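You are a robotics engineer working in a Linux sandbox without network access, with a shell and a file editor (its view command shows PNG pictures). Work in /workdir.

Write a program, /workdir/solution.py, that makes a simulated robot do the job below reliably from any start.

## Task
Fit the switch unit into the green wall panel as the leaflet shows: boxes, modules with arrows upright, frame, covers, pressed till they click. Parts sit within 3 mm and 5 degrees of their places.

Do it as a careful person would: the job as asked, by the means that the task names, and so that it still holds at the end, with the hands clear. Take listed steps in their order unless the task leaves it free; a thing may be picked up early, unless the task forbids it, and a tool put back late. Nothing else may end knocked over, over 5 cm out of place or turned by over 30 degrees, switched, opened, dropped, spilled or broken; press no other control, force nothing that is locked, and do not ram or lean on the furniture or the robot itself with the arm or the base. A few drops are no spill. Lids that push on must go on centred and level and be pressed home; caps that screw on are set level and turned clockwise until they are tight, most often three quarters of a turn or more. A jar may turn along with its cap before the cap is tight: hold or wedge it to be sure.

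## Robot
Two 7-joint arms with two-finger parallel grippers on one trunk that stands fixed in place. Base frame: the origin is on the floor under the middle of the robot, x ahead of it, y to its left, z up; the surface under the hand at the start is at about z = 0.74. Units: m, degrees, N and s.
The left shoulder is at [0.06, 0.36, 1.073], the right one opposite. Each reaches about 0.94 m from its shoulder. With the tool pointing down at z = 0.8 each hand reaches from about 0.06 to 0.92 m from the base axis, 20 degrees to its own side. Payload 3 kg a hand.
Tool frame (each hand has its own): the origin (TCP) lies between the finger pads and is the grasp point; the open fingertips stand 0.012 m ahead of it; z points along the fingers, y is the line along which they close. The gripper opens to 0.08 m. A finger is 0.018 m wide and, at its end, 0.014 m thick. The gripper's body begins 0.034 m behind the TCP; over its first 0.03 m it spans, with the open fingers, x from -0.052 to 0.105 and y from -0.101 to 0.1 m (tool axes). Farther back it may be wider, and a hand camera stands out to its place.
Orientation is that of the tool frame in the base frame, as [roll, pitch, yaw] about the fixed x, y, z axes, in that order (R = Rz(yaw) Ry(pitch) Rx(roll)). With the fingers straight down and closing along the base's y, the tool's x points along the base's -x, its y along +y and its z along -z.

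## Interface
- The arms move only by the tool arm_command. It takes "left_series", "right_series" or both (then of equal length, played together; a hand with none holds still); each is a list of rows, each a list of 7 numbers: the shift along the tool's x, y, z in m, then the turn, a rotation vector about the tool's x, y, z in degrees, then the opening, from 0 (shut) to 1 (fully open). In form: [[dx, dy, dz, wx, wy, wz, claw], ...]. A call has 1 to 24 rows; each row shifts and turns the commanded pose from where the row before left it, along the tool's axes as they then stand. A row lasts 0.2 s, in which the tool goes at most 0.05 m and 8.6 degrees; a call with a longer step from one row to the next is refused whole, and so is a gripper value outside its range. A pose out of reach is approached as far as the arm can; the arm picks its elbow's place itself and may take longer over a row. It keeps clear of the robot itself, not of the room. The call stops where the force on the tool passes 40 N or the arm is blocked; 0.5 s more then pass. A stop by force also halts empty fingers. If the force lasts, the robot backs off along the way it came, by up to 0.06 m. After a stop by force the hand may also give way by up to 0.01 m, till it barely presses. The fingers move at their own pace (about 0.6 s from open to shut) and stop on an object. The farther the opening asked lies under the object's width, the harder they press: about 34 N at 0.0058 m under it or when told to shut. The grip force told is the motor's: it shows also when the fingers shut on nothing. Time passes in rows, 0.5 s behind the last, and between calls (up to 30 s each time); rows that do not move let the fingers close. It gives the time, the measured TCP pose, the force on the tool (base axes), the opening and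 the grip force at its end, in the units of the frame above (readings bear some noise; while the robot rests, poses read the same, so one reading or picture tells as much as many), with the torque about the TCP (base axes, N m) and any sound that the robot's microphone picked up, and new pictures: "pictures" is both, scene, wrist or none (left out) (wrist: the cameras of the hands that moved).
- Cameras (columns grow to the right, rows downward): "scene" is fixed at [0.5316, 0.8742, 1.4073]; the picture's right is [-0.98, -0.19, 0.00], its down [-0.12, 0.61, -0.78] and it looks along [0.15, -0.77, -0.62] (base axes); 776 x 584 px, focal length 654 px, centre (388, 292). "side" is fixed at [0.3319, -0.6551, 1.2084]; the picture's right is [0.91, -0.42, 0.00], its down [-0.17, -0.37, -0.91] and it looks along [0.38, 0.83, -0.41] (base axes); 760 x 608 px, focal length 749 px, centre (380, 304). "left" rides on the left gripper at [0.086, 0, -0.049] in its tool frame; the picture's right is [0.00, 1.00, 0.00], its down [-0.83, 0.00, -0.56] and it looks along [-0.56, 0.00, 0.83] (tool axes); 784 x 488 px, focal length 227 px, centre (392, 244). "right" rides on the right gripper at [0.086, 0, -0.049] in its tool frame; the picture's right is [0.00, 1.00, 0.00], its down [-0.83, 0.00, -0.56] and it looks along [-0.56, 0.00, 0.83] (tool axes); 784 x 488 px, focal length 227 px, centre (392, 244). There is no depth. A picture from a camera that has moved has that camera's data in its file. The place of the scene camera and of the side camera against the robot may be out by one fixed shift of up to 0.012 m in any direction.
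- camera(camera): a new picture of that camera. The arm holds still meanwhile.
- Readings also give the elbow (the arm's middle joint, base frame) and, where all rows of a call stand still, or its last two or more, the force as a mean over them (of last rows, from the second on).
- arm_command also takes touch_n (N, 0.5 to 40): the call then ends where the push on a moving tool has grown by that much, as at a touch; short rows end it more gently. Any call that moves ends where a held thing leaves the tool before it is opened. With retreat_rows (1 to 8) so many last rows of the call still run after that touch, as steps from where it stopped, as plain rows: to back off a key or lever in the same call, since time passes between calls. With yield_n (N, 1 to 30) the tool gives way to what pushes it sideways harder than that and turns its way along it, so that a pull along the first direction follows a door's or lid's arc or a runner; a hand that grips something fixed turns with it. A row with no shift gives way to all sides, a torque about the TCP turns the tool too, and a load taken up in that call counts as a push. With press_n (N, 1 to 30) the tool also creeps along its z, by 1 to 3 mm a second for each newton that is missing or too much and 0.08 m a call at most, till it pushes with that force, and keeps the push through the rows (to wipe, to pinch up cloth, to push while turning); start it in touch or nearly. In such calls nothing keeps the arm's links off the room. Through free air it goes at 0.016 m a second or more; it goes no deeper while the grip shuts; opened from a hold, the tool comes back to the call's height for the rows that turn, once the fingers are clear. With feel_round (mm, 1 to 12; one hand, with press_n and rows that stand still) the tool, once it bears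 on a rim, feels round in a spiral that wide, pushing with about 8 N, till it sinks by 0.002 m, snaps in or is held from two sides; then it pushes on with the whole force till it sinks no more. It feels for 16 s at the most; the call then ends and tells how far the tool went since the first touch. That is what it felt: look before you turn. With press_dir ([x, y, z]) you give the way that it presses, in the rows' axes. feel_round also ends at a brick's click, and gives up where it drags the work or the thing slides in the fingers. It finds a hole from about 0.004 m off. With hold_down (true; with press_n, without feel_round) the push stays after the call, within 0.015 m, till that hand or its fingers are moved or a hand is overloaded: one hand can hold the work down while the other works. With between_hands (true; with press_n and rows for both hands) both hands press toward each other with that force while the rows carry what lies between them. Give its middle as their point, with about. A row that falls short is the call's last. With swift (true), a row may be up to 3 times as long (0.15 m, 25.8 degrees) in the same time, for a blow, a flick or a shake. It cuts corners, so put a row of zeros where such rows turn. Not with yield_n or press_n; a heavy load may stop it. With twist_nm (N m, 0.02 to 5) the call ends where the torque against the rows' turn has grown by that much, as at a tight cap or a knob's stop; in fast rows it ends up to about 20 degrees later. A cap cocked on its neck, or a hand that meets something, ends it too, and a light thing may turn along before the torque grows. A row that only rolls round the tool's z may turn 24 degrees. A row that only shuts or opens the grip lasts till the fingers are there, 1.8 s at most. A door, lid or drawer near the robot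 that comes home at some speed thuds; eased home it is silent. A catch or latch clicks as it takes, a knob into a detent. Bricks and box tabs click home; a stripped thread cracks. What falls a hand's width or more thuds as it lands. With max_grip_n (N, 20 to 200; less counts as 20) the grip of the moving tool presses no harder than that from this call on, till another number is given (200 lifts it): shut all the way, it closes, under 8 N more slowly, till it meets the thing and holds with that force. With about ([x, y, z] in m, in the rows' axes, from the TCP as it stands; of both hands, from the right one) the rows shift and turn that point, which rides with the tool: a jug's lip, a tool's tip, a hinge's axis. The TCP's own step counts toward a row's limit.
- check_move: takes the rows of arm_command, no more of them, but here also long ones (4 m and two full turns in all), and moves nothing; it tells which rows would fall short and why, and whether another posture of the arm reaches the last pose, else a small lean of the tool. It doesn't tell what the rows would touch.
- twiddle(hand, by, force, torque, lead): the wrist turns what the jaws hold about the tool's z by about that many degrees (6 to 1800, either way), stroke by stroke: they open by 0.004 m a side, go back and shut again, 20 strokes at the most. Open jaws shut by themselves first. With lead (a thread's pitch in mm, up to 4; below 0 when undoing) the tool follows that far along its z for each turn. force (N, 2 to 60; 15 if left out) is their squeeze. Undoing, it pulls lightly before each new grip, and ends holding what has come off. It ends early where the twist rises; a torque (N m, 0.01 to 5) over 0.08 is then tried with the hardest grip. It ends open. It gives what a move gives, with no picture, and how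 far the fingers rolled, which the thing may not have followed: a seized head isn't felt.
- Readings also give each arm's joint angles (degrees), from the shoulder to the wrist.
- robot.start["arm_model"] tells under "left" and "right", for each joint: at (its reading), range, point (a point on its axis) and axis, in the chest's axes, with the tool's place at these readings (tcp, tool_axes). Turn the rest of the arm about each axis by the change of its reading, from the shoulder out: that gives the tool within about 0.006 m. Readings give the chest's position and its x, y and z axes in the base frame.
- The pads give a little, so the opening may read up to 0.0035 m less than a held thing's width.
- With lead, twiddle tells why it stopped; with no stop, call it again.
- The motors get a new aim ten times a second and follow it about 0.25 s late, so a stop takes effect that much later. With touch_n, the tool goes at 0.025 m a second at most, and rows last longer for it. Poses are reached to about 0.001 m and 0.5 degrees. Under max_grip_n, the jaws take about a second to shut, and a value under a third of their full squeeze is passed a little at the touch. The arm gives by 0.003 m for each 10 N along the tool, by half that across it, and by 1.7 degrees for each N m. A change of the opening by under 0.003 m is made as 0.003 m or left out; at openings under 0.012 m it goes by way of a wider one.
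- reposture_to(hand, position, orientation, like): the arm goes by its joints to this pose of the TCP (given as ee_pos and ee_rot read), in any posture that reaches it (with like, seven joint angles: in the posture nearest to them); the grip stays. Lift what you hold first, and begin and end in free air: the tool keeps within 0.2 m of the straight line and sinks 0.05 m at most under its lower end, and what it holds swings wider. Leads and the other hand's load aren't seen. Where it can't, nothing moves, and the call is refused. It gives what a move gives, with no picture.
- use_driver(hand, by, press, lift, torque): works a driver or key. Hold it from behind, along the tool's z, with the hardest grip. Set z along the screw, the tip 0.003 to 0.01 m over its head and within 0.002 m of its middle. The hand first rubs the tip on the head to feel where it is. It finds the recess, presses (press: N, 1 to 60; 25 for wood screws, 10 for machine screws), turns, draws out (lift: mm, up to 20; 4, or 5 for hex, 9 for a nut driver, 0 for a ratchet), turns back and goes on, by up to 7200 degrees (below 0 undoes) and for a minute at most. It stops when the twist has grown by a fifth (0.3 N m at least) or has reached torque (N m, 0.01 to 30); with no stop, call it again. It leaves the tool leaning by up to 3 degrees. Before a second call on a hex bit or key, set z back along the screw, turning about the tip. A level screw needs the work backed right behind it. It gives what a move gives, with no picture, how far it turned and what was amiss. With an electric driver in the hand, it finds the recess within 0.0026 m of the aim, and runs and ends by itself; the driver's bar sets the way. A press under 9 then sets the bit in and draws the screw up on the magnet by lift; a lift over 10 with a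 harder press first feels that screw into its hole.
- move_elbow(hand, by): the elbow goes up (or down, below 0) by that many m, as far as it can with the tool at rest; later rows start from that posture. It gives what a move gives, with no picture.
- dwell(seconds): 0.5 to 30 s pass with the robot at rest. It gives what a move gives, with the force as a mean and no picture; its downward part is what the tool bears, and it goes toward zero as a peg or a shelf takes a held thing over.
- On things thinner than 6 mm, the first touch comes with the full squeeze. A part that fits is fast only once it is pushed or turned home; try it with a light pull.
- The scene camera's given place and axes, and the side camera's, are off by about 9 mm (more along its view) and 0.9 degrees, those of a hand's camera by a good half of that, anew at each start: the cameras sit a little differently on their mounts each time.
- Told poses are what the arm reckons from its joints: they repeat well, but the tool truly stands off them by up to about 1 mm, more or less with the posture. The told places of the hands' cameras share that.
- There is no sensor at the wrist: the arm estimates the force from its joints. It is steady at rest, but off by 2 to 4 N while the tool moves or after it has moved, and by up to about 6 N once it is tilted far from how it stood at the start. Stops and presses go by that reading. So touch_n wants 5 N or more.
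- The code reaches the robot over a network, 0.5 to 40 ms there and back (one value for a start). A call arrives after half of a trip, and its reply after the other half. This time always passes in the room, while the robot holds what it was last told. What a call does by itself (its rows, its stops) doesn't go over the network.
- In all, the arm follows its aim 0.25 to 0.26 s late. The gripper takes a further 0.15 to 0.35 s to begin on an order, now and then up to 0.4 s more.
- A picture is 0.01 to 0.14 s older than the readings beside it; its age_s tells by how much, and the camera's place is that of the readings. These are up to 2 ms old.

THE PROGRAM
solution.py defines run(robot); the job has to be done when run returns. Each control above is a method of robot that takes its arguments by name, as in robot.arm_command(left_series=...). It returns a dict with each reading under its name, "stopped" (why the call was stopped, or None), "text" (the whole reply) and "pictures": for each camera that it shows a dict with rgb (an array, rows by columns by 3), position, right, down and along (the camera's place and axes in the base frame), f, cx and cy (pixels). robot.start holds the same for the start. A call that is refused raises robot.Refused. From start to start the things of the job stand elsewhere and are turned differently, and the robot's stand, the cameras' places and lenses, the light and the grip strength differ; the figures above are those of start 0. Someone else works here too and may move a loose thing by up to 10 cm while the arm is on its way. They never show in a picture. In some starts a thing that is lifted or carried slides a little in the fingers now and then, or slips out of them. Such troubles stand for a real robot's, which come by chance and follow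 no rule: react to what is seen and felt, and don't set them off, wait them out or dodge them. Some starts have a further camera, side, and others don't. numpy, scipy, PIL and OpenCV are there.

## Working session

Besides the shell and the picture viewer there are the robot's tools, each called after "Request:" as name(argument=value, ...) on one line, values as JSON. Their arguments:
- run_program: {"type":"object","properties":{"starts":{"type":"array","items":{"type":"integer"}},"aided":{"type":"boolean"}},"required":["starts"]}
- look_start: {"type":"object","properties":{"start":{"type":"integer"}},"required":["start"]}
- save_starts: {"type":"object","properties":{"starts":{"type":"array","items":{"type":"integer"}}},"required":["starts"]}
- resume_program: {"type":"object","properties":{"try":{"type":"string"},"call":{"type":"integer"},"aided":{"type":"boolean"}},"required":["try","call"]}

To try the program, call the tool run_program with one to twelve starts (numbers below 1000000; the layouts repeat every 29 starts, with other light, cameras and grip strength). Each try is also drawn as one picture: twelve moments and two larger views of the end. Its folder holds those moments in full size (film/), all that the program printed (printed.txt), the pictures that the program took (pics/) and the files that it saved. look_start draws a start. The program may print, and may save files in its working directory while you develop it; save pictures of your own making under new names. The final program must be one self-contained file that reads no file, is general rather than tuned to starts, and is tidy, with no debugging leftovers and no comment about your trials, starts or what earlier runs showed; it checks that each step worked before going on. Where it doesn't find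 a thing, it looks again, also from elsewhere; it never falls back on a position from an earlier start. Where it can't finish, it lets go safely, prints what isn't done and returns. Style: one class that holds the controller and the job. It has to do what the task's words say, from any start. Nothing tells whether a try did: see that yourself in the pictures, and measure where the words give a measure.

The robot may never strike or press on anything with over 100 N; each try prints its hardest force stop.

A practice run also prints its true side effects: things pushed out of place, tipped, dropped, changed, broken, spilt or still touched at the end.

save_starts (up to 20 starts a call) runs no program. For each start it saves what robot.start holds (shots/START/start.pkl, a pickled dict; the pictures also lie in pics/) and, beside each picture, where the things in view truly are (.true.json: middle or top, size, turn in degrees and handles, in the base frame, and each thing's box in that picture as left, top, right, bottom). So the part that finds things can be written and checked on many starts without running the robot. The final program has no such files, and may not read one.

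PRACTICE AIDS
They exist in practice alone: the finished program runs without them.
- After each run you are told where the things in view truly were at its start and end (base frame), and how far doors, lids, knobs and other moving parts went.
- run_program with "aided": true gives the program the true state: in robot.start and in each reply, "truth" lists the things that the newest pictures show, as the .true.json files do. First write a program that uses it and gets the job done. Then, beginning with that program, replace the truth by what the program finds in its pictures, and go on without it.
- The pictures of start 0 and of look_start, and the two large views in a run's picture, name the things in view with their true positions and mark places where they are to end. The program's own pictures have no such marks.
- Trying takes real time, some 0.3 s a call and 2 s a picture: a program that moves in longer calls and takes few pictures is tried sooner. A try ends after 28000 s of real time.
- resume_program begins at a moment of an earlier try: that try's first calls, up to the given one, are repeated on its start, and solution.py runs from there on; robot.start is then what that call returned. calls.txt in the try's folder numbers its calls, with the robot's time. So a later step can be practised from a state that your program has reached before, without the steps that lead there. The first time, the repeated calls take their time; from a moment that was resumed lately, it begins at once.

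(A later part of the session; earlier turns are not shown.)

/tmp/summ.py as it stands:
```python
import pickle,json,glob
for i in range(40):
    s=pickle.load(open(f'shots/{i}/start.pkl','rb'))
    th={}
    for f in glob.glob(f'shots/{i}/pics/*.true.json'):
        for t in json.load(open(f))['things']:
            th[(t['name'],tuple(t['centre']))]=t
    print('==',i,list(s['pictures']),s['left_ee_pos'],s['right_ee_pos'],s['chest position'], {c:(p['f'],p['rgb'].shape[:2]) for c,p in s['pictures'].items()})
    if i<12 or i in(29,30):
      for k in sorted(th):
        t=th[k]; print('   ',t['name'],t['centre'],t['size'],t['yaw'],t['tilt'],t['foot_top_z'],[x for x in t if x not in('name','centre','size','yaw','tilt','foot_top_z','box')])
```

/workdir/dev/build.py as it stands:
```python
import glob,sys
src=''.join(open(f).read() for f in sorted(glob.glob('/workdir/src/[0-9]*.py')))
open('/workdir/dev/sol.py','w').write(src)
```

Request:
run_program(starts=[2097,3001,3002,3003,3004,3005], aided=true)

```text
start 2097: the program ran to its end; ended at 496 s after 296 calls; force stops 0; side effects: none; picture: runs/038_start2097/film.png
truly, at the start (base frame, m): grey triple frame middle [0.8, 0.05, 0.764], turned -90.0 degrees; orange cavity box middle [0.625, 0.267, 0.775], turned -90.0 degrees; orange cavity box middle [0.625, 0.37, 0.775], turned -90.0 degrees; orange cavity box middle [0.73, 0.267, 0.775], turned -90.0 degrees; black switch module middle [0.625, -0.27, 0.772], turned -90.0 degrees; rocker cover middle [0.765, 0.381, 0.761], turned 175.0 degrees; blue dimmer module middle [0.758, -0.176, 0.772], turned 1.0 degrees; knob cover middle [0.817, -0.289, 0.764], turned 142.0 degrees; red socket module middle [0.535, -0.204, 0.76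], turned -88.0 degrees; socket cover middle [0.836, 0.254, 0.761], turned 178.0 degrees; green wall panel middle [0.65, 0.05, 0.784], turned -90.0 degrees; switch kit board middle [0.71, 0.05, 0.75], turned -90.0 degrees
truly, at the end (base frame, m): grey triple frame middle [0.651, 0.049, 0.824], turned -90.0 degrees; orange cavity box middle [0.65, -0.022, 0.794], turned -121.0 degrees; orange cavity box middle [0.65, 0.049, 0.794], turned -115.0 degrees; orange cavity box middle [0.65, 0.12, 0.794], turned -118.0 degrees; black switch module middle [0.65, 0.12, 0.811], turned -90.0 degrees; rocker cover middle [0.65, 0.12, 0.83], turned -90.0 degrees; blue dimmer module middle [0.65, 0.049, 0.811], turned -90.0 degrees; knob cover middle [0.65, 0.049, 0.834], turned -180.0 degrees; red socket module middle [0.65, -0.022, 0.811], turned -90.0 degrees; socket cover middle [0.65, -0.022, 0.831], turned 89.0 degrees

start 3001: the program ran to its end; ended at 465 s after 259 calls; force stops 0; side effects: none; picture: runs/038_start3001/film.png
truly, at the start (base frame, m): grey triple frame middle [0.75, 0.15, 0.764], turned -90.0 degrees; orange cavity box middle [0.56, 0.371, 0.775], turned -86.0 degrees; orange cavity box middle [0.575, 0.47, 0.775], turned -90.0 degrees; orange cavity box middle [0.68, 0.367, 0.775], turned -90.0 degrees; black switch module middle [0.505, -0.185, 0.767], turned -2.0 degrees; rocker cover middle [0.781, 0.45, 0.761], turned 63.0 degrees; blue dimmer module middle [0.748, -0.059, 0.772], turned -14.0 degrees; knob cover middle [0.773, -0.2, 0.764], turned -33.0 degrees; red socket module middle [0.575, -0.067, 0.772], turned -90.0 degrees; socket cover middle [0.766, 0.356, 0.761], turned -73.0 degrees; green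 wall panel middle [0.6, 0.15, 0.784], turned -90.0 degrees; switch kit board middle [0.66, 0.15, 0.75], turned -90.0 degrees; switch unit leaflet middle [0.978, 0.223, 0.873], turned -85.0 degrees
truly, at the end (base frame, m): grey triple frame middle [0.601, 0.15, 0.824], turned -90.0 degrees; orange cavity box middle [0.601, 0.079, 0.794], turned -113.0 degrees; orange cavity box middle [0.601, 0.15, 0.794], turned -125.0 degrees; orange cavity box middle [0.602, 0.221, 0.794], turned -93.0 degrees; black switch module middle [0.602, 0.221, 0.811], turned -90.0 degrees; rocker cover middle [0.602, 0.221, 0.83], turned -91.0 degrees; blue dimmer module middle [0.601, 0.15, 0.811], turned -90.0 degrees; knob cover middle [0.601, 0.15, 0.834], turned 0.0 degrees; red socket module middle [0.601, 0.079, 0.811], turned -90.0 degrees; socket cover middle [0.601, 0.079, 0.831], turned -90.0 degrees

start 3002: the program ran to its end; ended at 487 s after 298 calls; force stops 0; side effects: none; picture: runs/038_start3002/film.png
truly, at the start (base frame, m): grey triple frame middle [0.8, 0.0, 0.764], turned -90.0 degrees; orange cavity box middle [0.625, 0.217, 0.775], turned -90.0 degrees; orange cavity box middle [0.625, 0.32, 0.775], turned -90.0 degrees; orange cavity box middle [0.73, 0.217, 0.775], turned -90.0 degrees; black switch module middle [0.556, -0.339, 0.768], turned 28.0 degrees; rocker cover middle [0.73, 0.315, 0.761], turned -90.0 degrees; blue dimmer module middle [0.802, -0.206, 0.772], turned -150.0 degrees; knob cover middle [0.783, -0.344, 0.764], turned -164.0 degrees; red socket module middle [0.536, -0.232, 0.76], turned 91.0 degrees; socket cover middle [0.848, 0.212, 0.761], turned -42.0 degrees; green wall panel middle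 [0.65, 0.0, 0.784], turned -90.0 degrees; switch kit board middle [0.71, 0.0, 0.75], turned -90.0 degrees
truly, at the end (base frame, m): grey triple frame middle [0.652, 0.0, 0.824], turned -89.0 degrees; orange cavity box middle [0.65, 0.071, 0.794], turned -95.0 degrees; orange cavity box middle [0.651, 0.0, 0.794], turned -115.0 degrees; orange cavity box middle [0.652, -0.071, 0.794], turned -114.0 degrees; black switch module middle [0.65, 0.071, 0.811], turned -89.0 degrees; rocker cover middle [0.65, 0.071, 0.83], turned -90.0 degrees; blue dimmer module middle [0.651, 0.0, 0.811], turned -89.0 degrees; knob cover middle [0.651, 0.0, 0.834], turned -180.0 degrees; red socket module middle [0.652, -0.071, 0.811], turned -90.0 degrees; socket cover middle [0.652, -0.071, 0.831], turned -89.0 degrees

start 3003: the program ran to its end; ended at 497 s after 280 calls; force stops 0; side effects: none; picture: runs/038_start3003/film.png
truly, at the start (base frame, m): grey triple frame middle [0.8, 0.15, 0.764], turned -90.0 degrees; orange cavity box middle [0.639, 0.445, 0.775], turned -94.0 degrees; orange cavity box middle [0.83, 0.442, 0.775], turned 171.0 degrees; orange cavity box middle [0.712, 0.354, 0.775], turned -4.0 degrees; black switch module middle [0.546, -0.189, 0.766], turned -165.0 degrees; rocker cover middle [0.73, 0.465, 0.761], turned -90.0 degrees; blue dimmer module middle [0.763, -0.081, 0.772], turned 56.0 degrees; knob cover middle [0.769, -0.186, 0.764], turned 164.0 degrees; red socket module middle [0.625, -0.067, 0.772], turned -90.0 degrees; socket cover middle [0.862, 0.332, 0.758], turned 3.0 degrees; green wall panel middle [0.65, 0.15, 0.784], turned -90.0 degrees; switch kit board middle [0.71, 0.15, 0.75], turned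 -90.0 degrees
truly, at the end (base frame, m): grey triple frame middle [0.649, 0.149, 0.824], turned -90.0 degrees; orange cavity box middle [0.65, 0.078, 0.794], turned -126.0 degrees; orange cavity box middle [0.65, 0.149, 0.794], turned 141.0 degrees; orange cavity box middle [0.65, 0.22, 0.794], turned -7.0 degrees; black switch module middle [0.65, 0.22, 0.811], turned -90.0 degrees; rocker cover middle [0.65, 0.22, 0.83], turned -90.0 degrees; blue dimmer module middle [0.65, 0.149, 0.811], turned -90.0 degrees; knob cover middle [0.65, 0.149, 0.834], turned -180.0 degrees; red socket module middle [0.65, 0.078, 0.811], turned -90.0 degrees; socket cover middle [0.65, 0.078, 0.831], turned -91.0 degrees

start 3004: the program ran to its end; ended at 447 s after 258 calls; force stops 0; side effects: none; picture: runs/038_start3004/film.png
truly, at the start (base frame, m): grey triple frame middle [0.7, 0.05, 0.764], turned -90.0 degrees; orange cavity box middle [0.525, 0.267, 0.775], turned -90.0 degrees; orange cavity box middle [0.586, 0.369, 0.775], turned -105.0 degrees; orange cavity box middle [0.63, 0.267, 0.775], turned -90.0 degrees; black switch module middle [0.525, -0.27, 0.772], turned -90.0 degrees; rocker cover middle [0.784, 0.312, 0.755], turned 131.0 degrees; blue dimmer module middle [0.718, -0.127, 0.772], turned 159.0 degrees; knob cover middle [0.627, -0.31, 0.764], turned 39.0 degrees; red socket module middle [0.43, -0.213, 0.76], turned 172.0 degrees; socket cover middle [0.715, 0.22, 0.761], turned -90.0 degrees; green wall panel middle [0.55, 0.05, 0.784], turned -90.0 degrees; switch kit board middle [0.61, 0.05, 0.75], turned -90.0 degrees
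truly, at the end (base frame, m): grey triple frame middle [0.551, 0.05, 0.824], turned -90.0 degrees; orange cavity box middle [0.551, -0.021, 0.794], turned -120.0 degrees; orange cavity box middle [0.551, 0.05, 0.794], turned -140.0 degrees; orange cavity box middle [0.55, 0.121, 0.794], turned -95.0 degrees; black switch module middle [0.55, 0.121, 0.811], turned -90.0 degrees; rocker cover middle [0.55, 0.121, 0.83], turned -91.0 degrees; blue dimmer module middle [0.551, 0.05, 0.811], turned -90.0 degrees; knob cover middle [0.551, 0.05, 0.834], turned 90.0 degrees; red socket module middle [0.551, -0.021, 0.811], turned -90.0 degrees; socket cover middle [0.551, -0.021, 0.831], turned -90.0 degrees
truly, parts that move: white mailer front wall turns from 90 (shut) to 0 (open) degrees: 0 at the start, 0 to 0 on the way, 0 at the end

start 3005: the program ran to its end; ended at 515 s after 301 calls; force stops 1, the hardest at 44 N; side effects: none; picture: runs/038_start3005/film.png
truly, at the start (base frame, m): grey triple frame middle [0.75, 0.0, 0.764], turned -90.0 degrees; orange cavity box middle [0.575, 0.217, 0.775], turned -90.0 degrees; orange cavity box middle [0.575, 0.32, 0.775], turned -90.0 degrees; orange cavity box middle [0.68, 0.217, 0.775], turned -90.0 degrees; black switch module middle [0.563, -0.341, 0.772], turned 156.0 degrees; rocker cover middle [0.74, 0.305, 0.761], turned 141.0 degrees; blue dimmer module middle [0.812, -0.225, 0.768], turned 105.0 degrees; knob cover middle [0.705, -0.324, 0.764], turned 87.0 degrees; red socket module middle [0.541, -0.207, 0.772], turned 163.0 degrees; socket cover middle [0.795, 0.218, 0.761], turned 16.0 degrees; green wall panel middle [0.6, 0.0, 0.784], turned -90.0 degrees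; switch kit board middle [0.66, 0.0, 0.75], turned -90.0 degrees
truly, at the end (base frame, m): grey triple frame middle [0.6, 0.0, 0.824], turned -90.0 degrees; orange cavity box middle [0.6, -0.071, 0.794], turned -118.0 degrees; orange cavity box middle [0.6, 0.0, 0.794], turned -124.0 degrees; orange cavity box middle [0.6, 0.071, 0.794], turned -120.0 degrees; black switch module middle [0.6, 0.071, 0.811], turned -90.0 degrees; rocker cover middle [0.6, 0.071, 0.83], turned -90.0 degrees; blue dimmer module middle [0.6, 0.0, 0.811], turned -90.0 degrees; knob cover middle [0.6, 0.0, 0.834], turned 89.0 degrees; red socket module middle [0.6, -0.071, 0.811], turned -90.0 degrees; socket cover middle [0.6, -0.071, 0.831], turned -90.0 degrees
```

```bash
cd /workdir && ls && python3 dev/summ.py '038_*' 2>&1 | tail -80; wc -l src/*.py
```

```text
dev
pics
runs
shots
solution.py
src
src_bak1
src_bak2
src_bak3
start0
view
== 038_start2097
   rockerr l0 f0.4 h h f1.1 h f3.8 h f0.6 h f3.6 h f1.1 h f0.5 s(-0.1 0.4 0.0) f11.0 P1 s(0.1 0.4 -0.9)
== 038_start3001
== 038_start3002
   knob cb r0 f0.6 h h f0.4 h f3.8 h f0.2 h f3.6 h f0.4 h f0.9 s(-0.2 -0.1 1.4) f13.3 P1 s(-0.3 0.1 0.3)
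== 038_start3003
   socketm r0 cf!
== 038_start3004
== 038_start3005
   socketm r0 f0.9 h h f0.6 h f1.5 ! limit at 44 N (the readings are from after the [] P0 s(1.4 -0.8 -1.0) f13.8 P1 s(-0.8 -0.8 -0.7)
   rockerr l0 f0.6 h h h f0.6 h f3.6 h f0.9 h f3.4 h f0.5 h f1.0 s(0.7 0.5 0.5) f11.9 P1 s(0.2 0.4 -0.8)
  319 src/1_head.py
  154 src/2_motion.py
  293 src/3_vision.py
  156 src/4_survey.py
  129 src/5_plan.py
  251 src/6_job.py
  108 src/7_run.py
 1410 total
```

```bash
cd /workdir && python3 dev/build.py && sed -n 1,420p dev/sol.py
```

```text
"""Fit the switch unit into the wall panel: boxes, modules, frame, covers.

Lengths are in millimetres and angles in degrees; poses are 4 x 4 matrices.
In a part's own frame x points up the wall (along a module's arrow) and z out of it.
"""
from collections import Counter
from contextlib import suppress
from itertools import islice, product
from types import SimpleNamespace as Record

import cv2
import numpy as np
from numpy.linalg import inv, norm
from scipy.spatial.transform import Rotation


# ---------------------------------------------------------------- geometry

def shift(x=0.0, y=0.0, z=0.0):
    pose = np.eye(4)
    pose[:3, 3] = x, y, z
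    return pose


def turn(x=0.0, y=0.0, z=0.0):
    """The pose that turns by a rotation vector."""
    pose = np.eye(4)
    pose[:3, :3] = cv2.Rodrigues(np.radians([float(x), float(y), float(z)]))[0]
    return pose


def twist(vector):
    return shift(*vector[:3]) @ turn(*vector[3:6])


def untwist(pose):
    return np.r_[pose[:3, 3], Rotation.from_matrix(pose[:3, :3]).as_rotvec(degrees=True)]


def apply(pose, points):
    """Points (n, 3) under one pose, or under each of a stack of poses."""
    return points @ np.swapaxes(pose[..., :3, :3], -1, -2) + pose[..., None, :3, 3]


def angle(a, b):
    return np.degrees(np.arccos(np.clip(a @ b / norm(a) / norm(b), -1, 1)))


def wrap(degrees):
    return (degrees + 180) % 360 - 180


def heading(pose):
    """How far a part or a hand is turned about the vertical."""
    return np.degrees(np.arctan2(-pose[0, 1], pose[1, 1]))


def level(pose):
    return shift(*pose[:3, 3]) @ turn(z=heading(pose))


def best_of(results):
    """The (merit, ...) with the highest merit."""
    return max(results, key=lambda result: result[0])


def grid(xs, ys, zs):
    return np.array(list(product(xs, ys, zs)), float)


def outline(corners, z, step=4.5):
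    """Samples (point, tangent) along the sides of a level polygon."""
    corners, rows = np.array(corners, float), []
    for a, b in zip(corners, np.roll(corners, -1, axis=0)):
        count = max(1, round(norm(b - a) / step))
        rows += [[*(a + (b - a) * (i + 1) / (count + 1)), z, *(b - a) / norm(b - a), 0] for i in range(count)]
    return np.array(rows)


def rectangle(a, b, z, x=0.0, y=0.0, step=4.5):
    return outline([(x + a, y + b), (x - a, y + b), (x - a, y - b), (x + a, y - b)], z, step)


def circle(radius, z, x=0.0, y=0.0):
    t = np.linspace(0, 2 * np.pi, max(8, round(radius * 1.5)), endpoint=False)
    return np.c_[x + radius * np.cos(t), y + radius * np.sin(t), 0 * t + z, -np.sin(t), np.cos(t), 0 * t]


def octagon(half, z):
    t = np.radians(np.arange(22.5, 360, 45))
    return outline(half / np.cos(t[0]) * np.c_[np.cos(t), np.sin(t)], z)


def cuboid(low, high):
    """A convex solid is a table of faces: outward normal, distance from the origin."""
    return np.r_[np.c_[np.eye(3), high], np.c_[-np.eye(3), -np.array(low, float)]]


def prism(half, low, high, sides=4, bevel=None):
    """A regular upright solid whose sides stand at a distance from its axis; a bevel (width, height) trims its top."""
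    t = np.linspace(0, 2 * np.pi, sides, endpoint=False)
    faces = [np.c_[np.cos(t), np.sin(t), 0 * t, 0 * t + half], [[0, 0, 1, high], [0, 0, -1, -low]]]
    if bevel:
        slope = bevel[0] / bevel[1]
        faces.append((faces[0] + (0, 0, slope, slope * (high - bevel[1]))) / np.hypot(1, slope))
    return np.vstack(faces)


def move_edges(pose, edges):
    return np.c_[apply(pose, edges[:, :3]), edges[:, 3:] @ pose[:3, :3].T]


def move_solids(pose, solids):
    normals = [solid[:, :3] @ pose[:3, :3].T for solid in solids]
    return [np.c_[n, solid[:, 3] + n @ pose[:3, 3]] for n, solid in zip(normals, solids)]


def hidden(points, eye, solids):
    """Which points have one of the solids between them and the eye."""
    covered = np.zeros(len(points), bool)
    for solid in solids:
        rate = (eye - points) @ solid[:, :3].T + 1e-9
        cut = (solid[:, 3] - 0.15 - points @ solid[:, :3].T) / rate
        covered |= np.where(rate < 0, cut, 0).max(1).clip(0) < np.where(rate > 0, cut, 1).min(1)
    return covered


def gaps(points, solids):
    """For each point a lower bound of its distance from the solids; negative inside one."""
    faces, starts = np.vstack(solids), np.cumsum([0] + [len(solid) for solid in solids[:-1]])
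    return np.maximum.reduceat(points.reshape(-1, 3) @ faces[:, :3].T - faces[:, 3], starts, axis=1).min(1)


def clearance(points, solids):
    return gaps(points, solids).min() if len(solids) else np.inf


# ---------------------------------------------------------------- the kit

PITCH = 71.0        # between the panel's holes
HOLES = (PITCH, 0.0, -PITCH)
STAND = 76.0        # the panel's face over the table, with its legs and the board under them


def shape(edges, solids, **facts):
    """What a camera sees of a part (edges), what fills space (solids), and how it is handled.

    half, low, high: its extent;  seat: its origin's height over the panel when it is home;
    width, tip: the gap between the fingers and the height of their tips when it is held;
    gapes: the openings to come with and to let go with;  landing: the height over the panel of what the tips meet;
    turns: the turns about z that leave it the same;  entry: how far over its seat it first meets the unit;
    stops: the heights over its seat at which it is lined up on its way in;  proud: the most that may be pressed away;
    lean: how far the hand may lean with a firm hold;  holds: the turns and the places along y at which it is taken;
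    period: the turn after which its outline repeats.
    """
    xs, ys = (np.linspace(-half - 8, half + 8, min(int(half / 3.5) + 4, 36)) for half in facts["half"])
    facts = {"holds": list(product((0, 90, 180, 270), [0])), "period": 90, **facts}
    return Record(edges=np.vstack(edges), solids=solids, field=grid(xs, ys, [0]), **facts)


def module_shape(*prints):
    slots = [rectangle(1.5, 4.5, 0, x=s * 29.8) for s in (1, -1)] + [rectangle(4.5, 1.5, 0, y=s * 29.8) for s in (1, -1)]
    edges = [rectangle(35.2, 35.2, 0), rectangle(21.2, 21.2, 0), rectangle(21.2, 21.2, 9), *slots]
    if prints:
        edges += [rectangle(19, 19, 12), outline([(17.7, 0), (11.9, 4.6), (11.9, -4.6)], 12, 3), *prints]
    solids = [prism(35.2, -1.5, 0), prism(21.2, 0, 12, bevel=(2.2, 3)), prism(27, -28, -1.5, 8)]
    return shape(edges, solids, family="module", half=(35.2, 35.2), low=-28, high=12, seat=2.2,
                 width=42.4, tip=1.0, gapes=(62, 50), landing=0, turns=(0,), entry=27, stops=(31, 5), proud=20, lean=30)


def cover_shape(edges, solids, high, turns):
    return shape([rectangle(27.5, 27.5, z, step=step) for z, step in ((0, 4.5), (-2.2, 9), (-12, 4.5))] + edges,
                 [prism(27.5, -12, 0), *solids], family="cover", half=(27.5, 27.5), low=-12, high=high,
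                 seat=17.5, width=55.0, tip=-7.5, gapes=(70, 62), landing=11.6, turns=turns,
                 entry=11, stops=(15, 9.5), proud=3.5, lean=15)


def rocker_shape():
    key = shift(z=4.1) @ turn(y=-3.5)
    return cover_shape([move_edges(key, rectangle(24, 24, 0, step=6)), move_edges(key, rectangle(1.5, 6, 0, x=-16.8, step=3))],
                       move_solids(key, [prism(24, -6, 0)]), 5.5, (0,))


def frame_shape():
    edges, solids = [rectangle(40.1, 111.1, 0), rectangle(40.1, 111.1, -9, step=9)], []
    for y in HOLES:
        edges += [rectangle(28.4, 28.4, 0, y=y, step=6), rectangle(22.1, 22.1, -7, y=y, step=6)]
    for half, top in ((28.4, 0), (22.1, -7)):
        solids += [cuboid((half, -111.1, -9), (40.1, 111.1, top)), cuboid((-40.1, -111.1, -9), (-half, 111.1, top))]
        bars = [(-111.1, -PITCH - half), (half - PITCH, -half), (half, PITCH - half), (PITCH + half, 111.1)]
        solids += [cuboid((-40.1, a, -9), (40.1, b, top)) for a, b in bars]
    return shape(edges, solids, family="frame", half=(40.1, 111.1), low=-9, high=0, seat=12.0,
                 width=14.2, tip=-6.0, gapes=(26, 24), landing=15, turns=(0, 180), entry=12, stops=(16,), proud=9, lean=30,
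                 holds=list(product((0, 180), (-PITCH / 2, PITCH / 2))), period=180)


def leaflet_shape():
    """A sheet that leans back on its stand; the origin is on the table under its middle."""
    sheet = shape([rectangle(148.5, 210, 0, step=10)], [cuboid((-149, -210, -120), (149, 210, 0))], half=(148.5, 210))
    pose = shift(z=133) @ turn(y=-63)
    return Record(edges=move_edges(pose, sheet.edges), solids=move_solids(pose, sheet.solids),
                  field=apply(pose, sheet.field), family="leaflet")


SHAPES = {
    "panel": shape([rectangle(60, 150, 0), rectangle(60, 150, -12.2)] + [circle(34.2, 0, y=y) for y in HOLES]
                   + [circle(3.75, 0, x, y) for x in (40.1, -40.1) for y in (133.4, -133.4)],
                   [cuboid((-60, -150, -64), (60, 150, 0))], family="panel", half=(60, 150), low=-64, high=0),
    "leaflet": leaflet_shape(),
    "box": shape([circle(35.25, 0), circle(31.3, 0)],
                 [prism(35.1, -1.5, 0, 24), prism(33.2, -47, -1.5, 24)], family="box", half=(35.3, 35.3),
                 low=-47, high=0, seat=0.8, width=66.6, tip=-23.0, gapes=(80, 80), landing=4.5,
                 turns=tuple(range(0, 360, 30)), entry=46, stops=(50,), proud=20, lean=30,
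                 holds=list(product(range(0, 360, 30), [0])), period=10),
    "module": module_shape(),
    "switch module": module_shape(rectangle(8.3, 7.4, 12, x=1.0)),
    "dimmer module": module_shape(circle(7.4, 12, x=1.1), circle(2.95, 12, x=1.1)),
    "socket module": module_shape(circle(2.2, 12, y=9.6), circle(2.2, 12, y=-9.6)),
    "frame": frame_shape(),
    "cover": cover_shape([], [], 0, (0,)),
    "rocker cover": rocker_shape(),
    "knob cover": cover_shape([circle(16.4, 11.8)], [prism(16.3, 0, 11.8, 24)], 12, (0, 90, 180, 270)),
    "socket cover": cover_shape([circle(23.5, 6.6), circle(19.3, 6.6), circle(2.55, 0.5, y=9.5), circle(2.55, 0.5, y=-9.5)],
                                [prism(23.4, 0, 0.5, 24)], 7, (0, 180)),
}


def tipped_shape(family, own, edges, **facts):
    """A part that lies on its face or its side, as a shape with z up; own is the part's frame in it."""
    model = SHAPES[family]
    facts = {"half": model.half, "holds": model.holds, "period": model.period, "turns": model.turns, "lean": 10, **facts}
    return shape([move_edges(own, np.vstack(edges))], move_solids(own, model.solids),
                 family=family, own=own, seat=0, landing=-np.inf, **facts)


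def fallen_shape(family, own, edges, **facts):
    return tipped_shape(family, own, edges, low=-34, high=35, tip=-8.0, gapes=(80, 80),
                        holds=[(0, 0), (180, 0)], period=360, turns=(0,), lean=40, **facts)


BOX_ALL_ROUND = [SHAPES["box"].edges, circle(31, -47)]
MODULE_ALL_ROUND = [SHAPES["module"].edges, rectangle(35.2, 35.2, -1.5, step=9), octagon(22.5, -28)]
TIPPED = {
    "upturned box": tipped_shape("box", shift(z=-47) @ turn(y=180), BOX_ALL_ROUND,
                                 low=-47, high=0, width=64.0, tip=-20.0, gapes=(80, 80)),
    "upturned module": tipped_shape("module", shift(z=-1.5) @ turn(y=180), MODULE_ALL_ROUND,
                                    low=-13.5, high=26.5, width=56.0, tip=8.0, gapes=(74, 66)),
    "upturned frame": tipped_shape("frame", shift(z=-9) @ turn(y=180),
                                   [rectangle(40.1, 111.1, -9), rectangle(40.1, 111.1, 0, step=9)]
                                   + [rectangle(22.1, 22.1, -9, y=y) for y in HOLES],
                                   low=-9, high=0, width=26.8, tip=-6.0, gapes=(40, 36)),
    "upturned cover": tipped_shape("cover", shift(z=-12) @ turn(y=180),
                                   [rectangle(27.5, 27.5, z) for z in (0, -12)] + [rectangle(22.5, 22.5, -12)],
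                                   low=-20, high=0, width=55.0, tip=-7.0, gapes=(70, 62)),
    "fallen box": fallen_shape("box", shift(x=13) @ turn(y=90), BOX_ALL_ROUND, width=66.0),
    "fallen module": fallen_shape("module", turn(y=72), MODULE_ALL_ROUND, width=70.4),
}
SHAPES.update(TIPPED)

# Where the frame lies on its rests, the fingers can reach right through it for a firmer hold.
RAISED_FRAME = Record(**{**vars(SHAPES["frame"]), "width": 26.8, "tip": -14.5, "gapes": (36, 33), "stops": (23,)})

# The leaflet's steps: each part with the place of its hole along the panel.
STEPS = [("box", 0.0), ("box", PITCH), ("box", -PITCH),
         ("dimmer module", 0.0), ("switch module", PITCH), ("socket module", -PITCH),
         ("frame", 0.0),
         ("socket cover", -PITCH), ("rocker cover", PITCH), ("knob cover", 0.0)]


# ---------------------------------------------------------------- the robot

HANDS = ("left", "right")
OTHER = {"left": "right", "right": "left"}
SIDE = {"left": 1.0, "right": -1.0}
TABLE = 740.0               # about the table's height, till the panel has been measured
UP = np.array([0.0, 0.0, 1.0])
DOWN = turn(y=180)                                            # fingers down, closing along y
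CAMERA = shift(86, 0, -49) @ turn(y=-34.2) @ turn(z=90)       # a hand's camera as drawn, in the tool's frame
FINGERTIP = 12.0
WRIST = (207.0, 88.0)       # from the TCP to the wrist's middle: back along the tool, then across it
ARM = 719.0                 # the longest stretch from the shoulder to the wrist
ROLL = (-209.0, 119.0)      # range of the last joint
BODY = np.vstack([grid(np.linspace(-32, 32, 5), np.linspace(-102, 102, 15), [-34]),
                  grid([-34, 0, 34], [-102, -70, 70, 102], [-60, -95]),
                  grid([-52, 52], [-40, 0, 40], [-50, -95, -140, -200]),
                  grid([0], [-55, 55], [-140, -200]),
                  grid([62, 85, 108], [-24, 0, 24], [-34, -75])])

PARK = (390.0, 430.0, 1100.0)
MEETING = (440.0, 0.0, 950.0)     # where one hand passes a part to the other


def stance(yaw=0.0, lean=0.0):
    """A hand that points down, turned about the vertical and leaned so that its camera rises."""
    return turn(z=yaw) @ DOWN @ turn(y=lean)


def meeting(hand, yaw, tilt, distance):
    """A hand on its own side of the meeting place, tilted from pointing down toward the other."""
    return shift(*MEETING) @ shift(y=SIDE[hand] * distance) @ turn(x=-SIDE[hand] * tilt) @ stance(SIDE[hand] * yaw)


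def lowest_edge(lean):
    """The middle of the fingertips' lowest edge in the frame of a leaning tool, as a pose."""
    return shift(-9 * np.sign(lean), 0, FINGERTIP)


def fingers(opening):
    rows = [grid([-9, 0, 9], side * (opening / 2 + np.array(offsets)), zs) for side in (1, -1)
            for offsets, zs in (([0, 7, 14], [12, 3]), ([2, 20], [-8]), ([2, 28], [-22]))]
    return np.vstack(rows)


# Spreads (x, y, z, then turns) that a fit allows about its first guess.
FREE = (30, 30, 30, 30, 30, 30)
# How many pixels each round of a fit looks for an edge, when it starts from near and from farther off.
REACHES = ((3, 2, 2, 1.5), (6, 4, 3, 2, 2, 1.5), (13, 9, 6, 4, 3, 2, 1.5))
CELL = 3.0                  # of a picture laid flat
PRESS = 33.0                # N: the hardest push on a part that has to click


class Trouble(Exception):
    """A step did not go as it should."""


class Fitter:
    """Controls both arms and does the job."""

    def __init__(self, robot):
        self.robot, self.reply = robot, robot.start
        self.aim = {hand: self.tool(hand) for hand in HANDS}      # the commanded poses
        self.claw = {hand: 80.0 for hand in HANDS}
        self.mount = {hand: CAMERA for hand in HANDS}
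        self.parked = {hand: False for hand in HANDS}
        self.table, self.wood = TABLE, {}
        self.view = self.panel = self.leaflet = self.held = None
        self.loose, self.fitted = [], []
        self.upset = set()                                        # families of which a part may have tipped over
        self.tried, self.hand, self.clicks, self.popped = Counter(), "left", 0, False

    # ------------------------------------------------------------ readings and moves

    def tool(self, hand):
        pose = shift(*1000 * np.array(self.reply[hand + "_ee_pos"]))
        pose[:3, :3] = Rotation.from_euler("xyz", self.reply[hand + "_ee_rot"], degrees=True).as_matrix()
        return pose

    def opening(self, hand):
        return 1000 * self.reply[hand + "_opening"]

    def force(self, hand):
        return np.array(self.reply[hand + "_force"])

    def shoulder(self, hand):
        offset = np.array([60, 360 * SIDE[hand], 0])
        return 1000 * np.array(self.robot.start["chest position"]) + offset

    def bearing(self, hand, pose):
        x, y = (pose[:3, 3] - self.shoulder(hand))[:2]
        return np.degrees(np.arctan2(y, x))

    def roll(self, hand, pose):
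        """About where the last joint stands at a pose."""
        middle = np.mean(ROLL)
        return wrap(SIDE[hand] * (heading(pose) - self.bearing(hand, pose)) - middle) + middle

    def slack(self, hand, pose):
        """How far a pose lies within the arm's stretch and the last joint's range."""
        wrist = pose[:3, 3] - WRIST[0] * pose[:3, 2] - self.shoulder(hand)
        along = wrist @ pose[:3, 2]
        across = norm(wrist - along * pose[:3, 2])
        roll = self.roll(hand, pose)
        return min(ARM - np.hypot(along, across - WRIST[1]), roll - ROLL[0] - 8, ROLL[1] - 8 - roll)

    def path(self, hand, start, goal, step=40.0):
        """Poses a row apart on the straight way to a goal, yawing the way that the last joint allows."""
        yaws = [self.bearing(hand, pose) + SIDE[hand] * self.roll(hand, pose) for pose in (start, goal)]
        yaw = yaws[1] - yaws[0] if max(abs(start[2, 1]), abs(goal[2, 1])) < 0.6 else 0.0
        tilt = untwist(inv(start) @ turn(z=-yaw) @ goal)[3:]
        way = goal[:3, 3] - start[:3, 3]
        count = int(max(norm(way) / step, (abs(yaw) + norm(tilt)) / 8)) + 1
        poses = []
        for share in np.arange(1, count + 1) / count:
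            poses.append(turn(z=share * yaw) @ start @ turn(*share * tilt))
            poses[-1][:3, 3] = start[:3, 3] + share * way
        return poses

    def send(self, hand, poses, look=False, **options):
        """Run through poses; returns why the arm was stopped, or None."""
        poses = list(poses) + [poses[-1]] * look
        while poses:
            part, poses, start = poses[:24], poses[24:], self.aim[hand]
            steps = [untwist(inv(a) @ b) for a, b in zip([start, *part], part)]
            rows = [[*(step[:3] / 1000).tolist(), *step[3:].tolist(), self.claw[hand] / 80] for step in steps]
            pictures = {"pictures": "wrist"} if look and not poses else {}
            self.reply = self.robot.arm_command(**{hand + "_series": rows}, **options, **pictures)
            self.aim[hand] = part[-1]
            heard = self.reply["text"].partition("heard")[2].split("\n")[0]
            self.clicks += heard.count("snap") + heard.count("click") - heard.count("pop")
            self.popped |= "pop" in heard
            if self.reply["stopped"]:
                self.aim[hand] = self.tool(hand)
                return self.reply["stopped"]
        if look:
            self.keep_view(hand, self.reply["pictures"][hand])
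        return None

    def move(self, hand, *goals, step=40.0, look=False, **options):
        """Go through free air by way of the goals."""
        poses = [self.aim[hand]]
        for goal in goals:
            if goal is goals[-1] or not np.allclose(goal, poses[-1]):
                poses += self.path(hand, poses[-1], goal, step)
        stopped = self.send(hand, poses[1:], look, **options)
        if stopped:
            raise Trouble(f"the {hand} hand was stopped: {stopped}")
        miss = untwist(inv(self.aim[hand]) @ self.tool(hand))
        if norm(miss[:3]) > 6 or norm(miss[3:]) > 3:
            if norm(self.force(hand)) < 8:
                self.aim[hand] = self.tool(hand)
```

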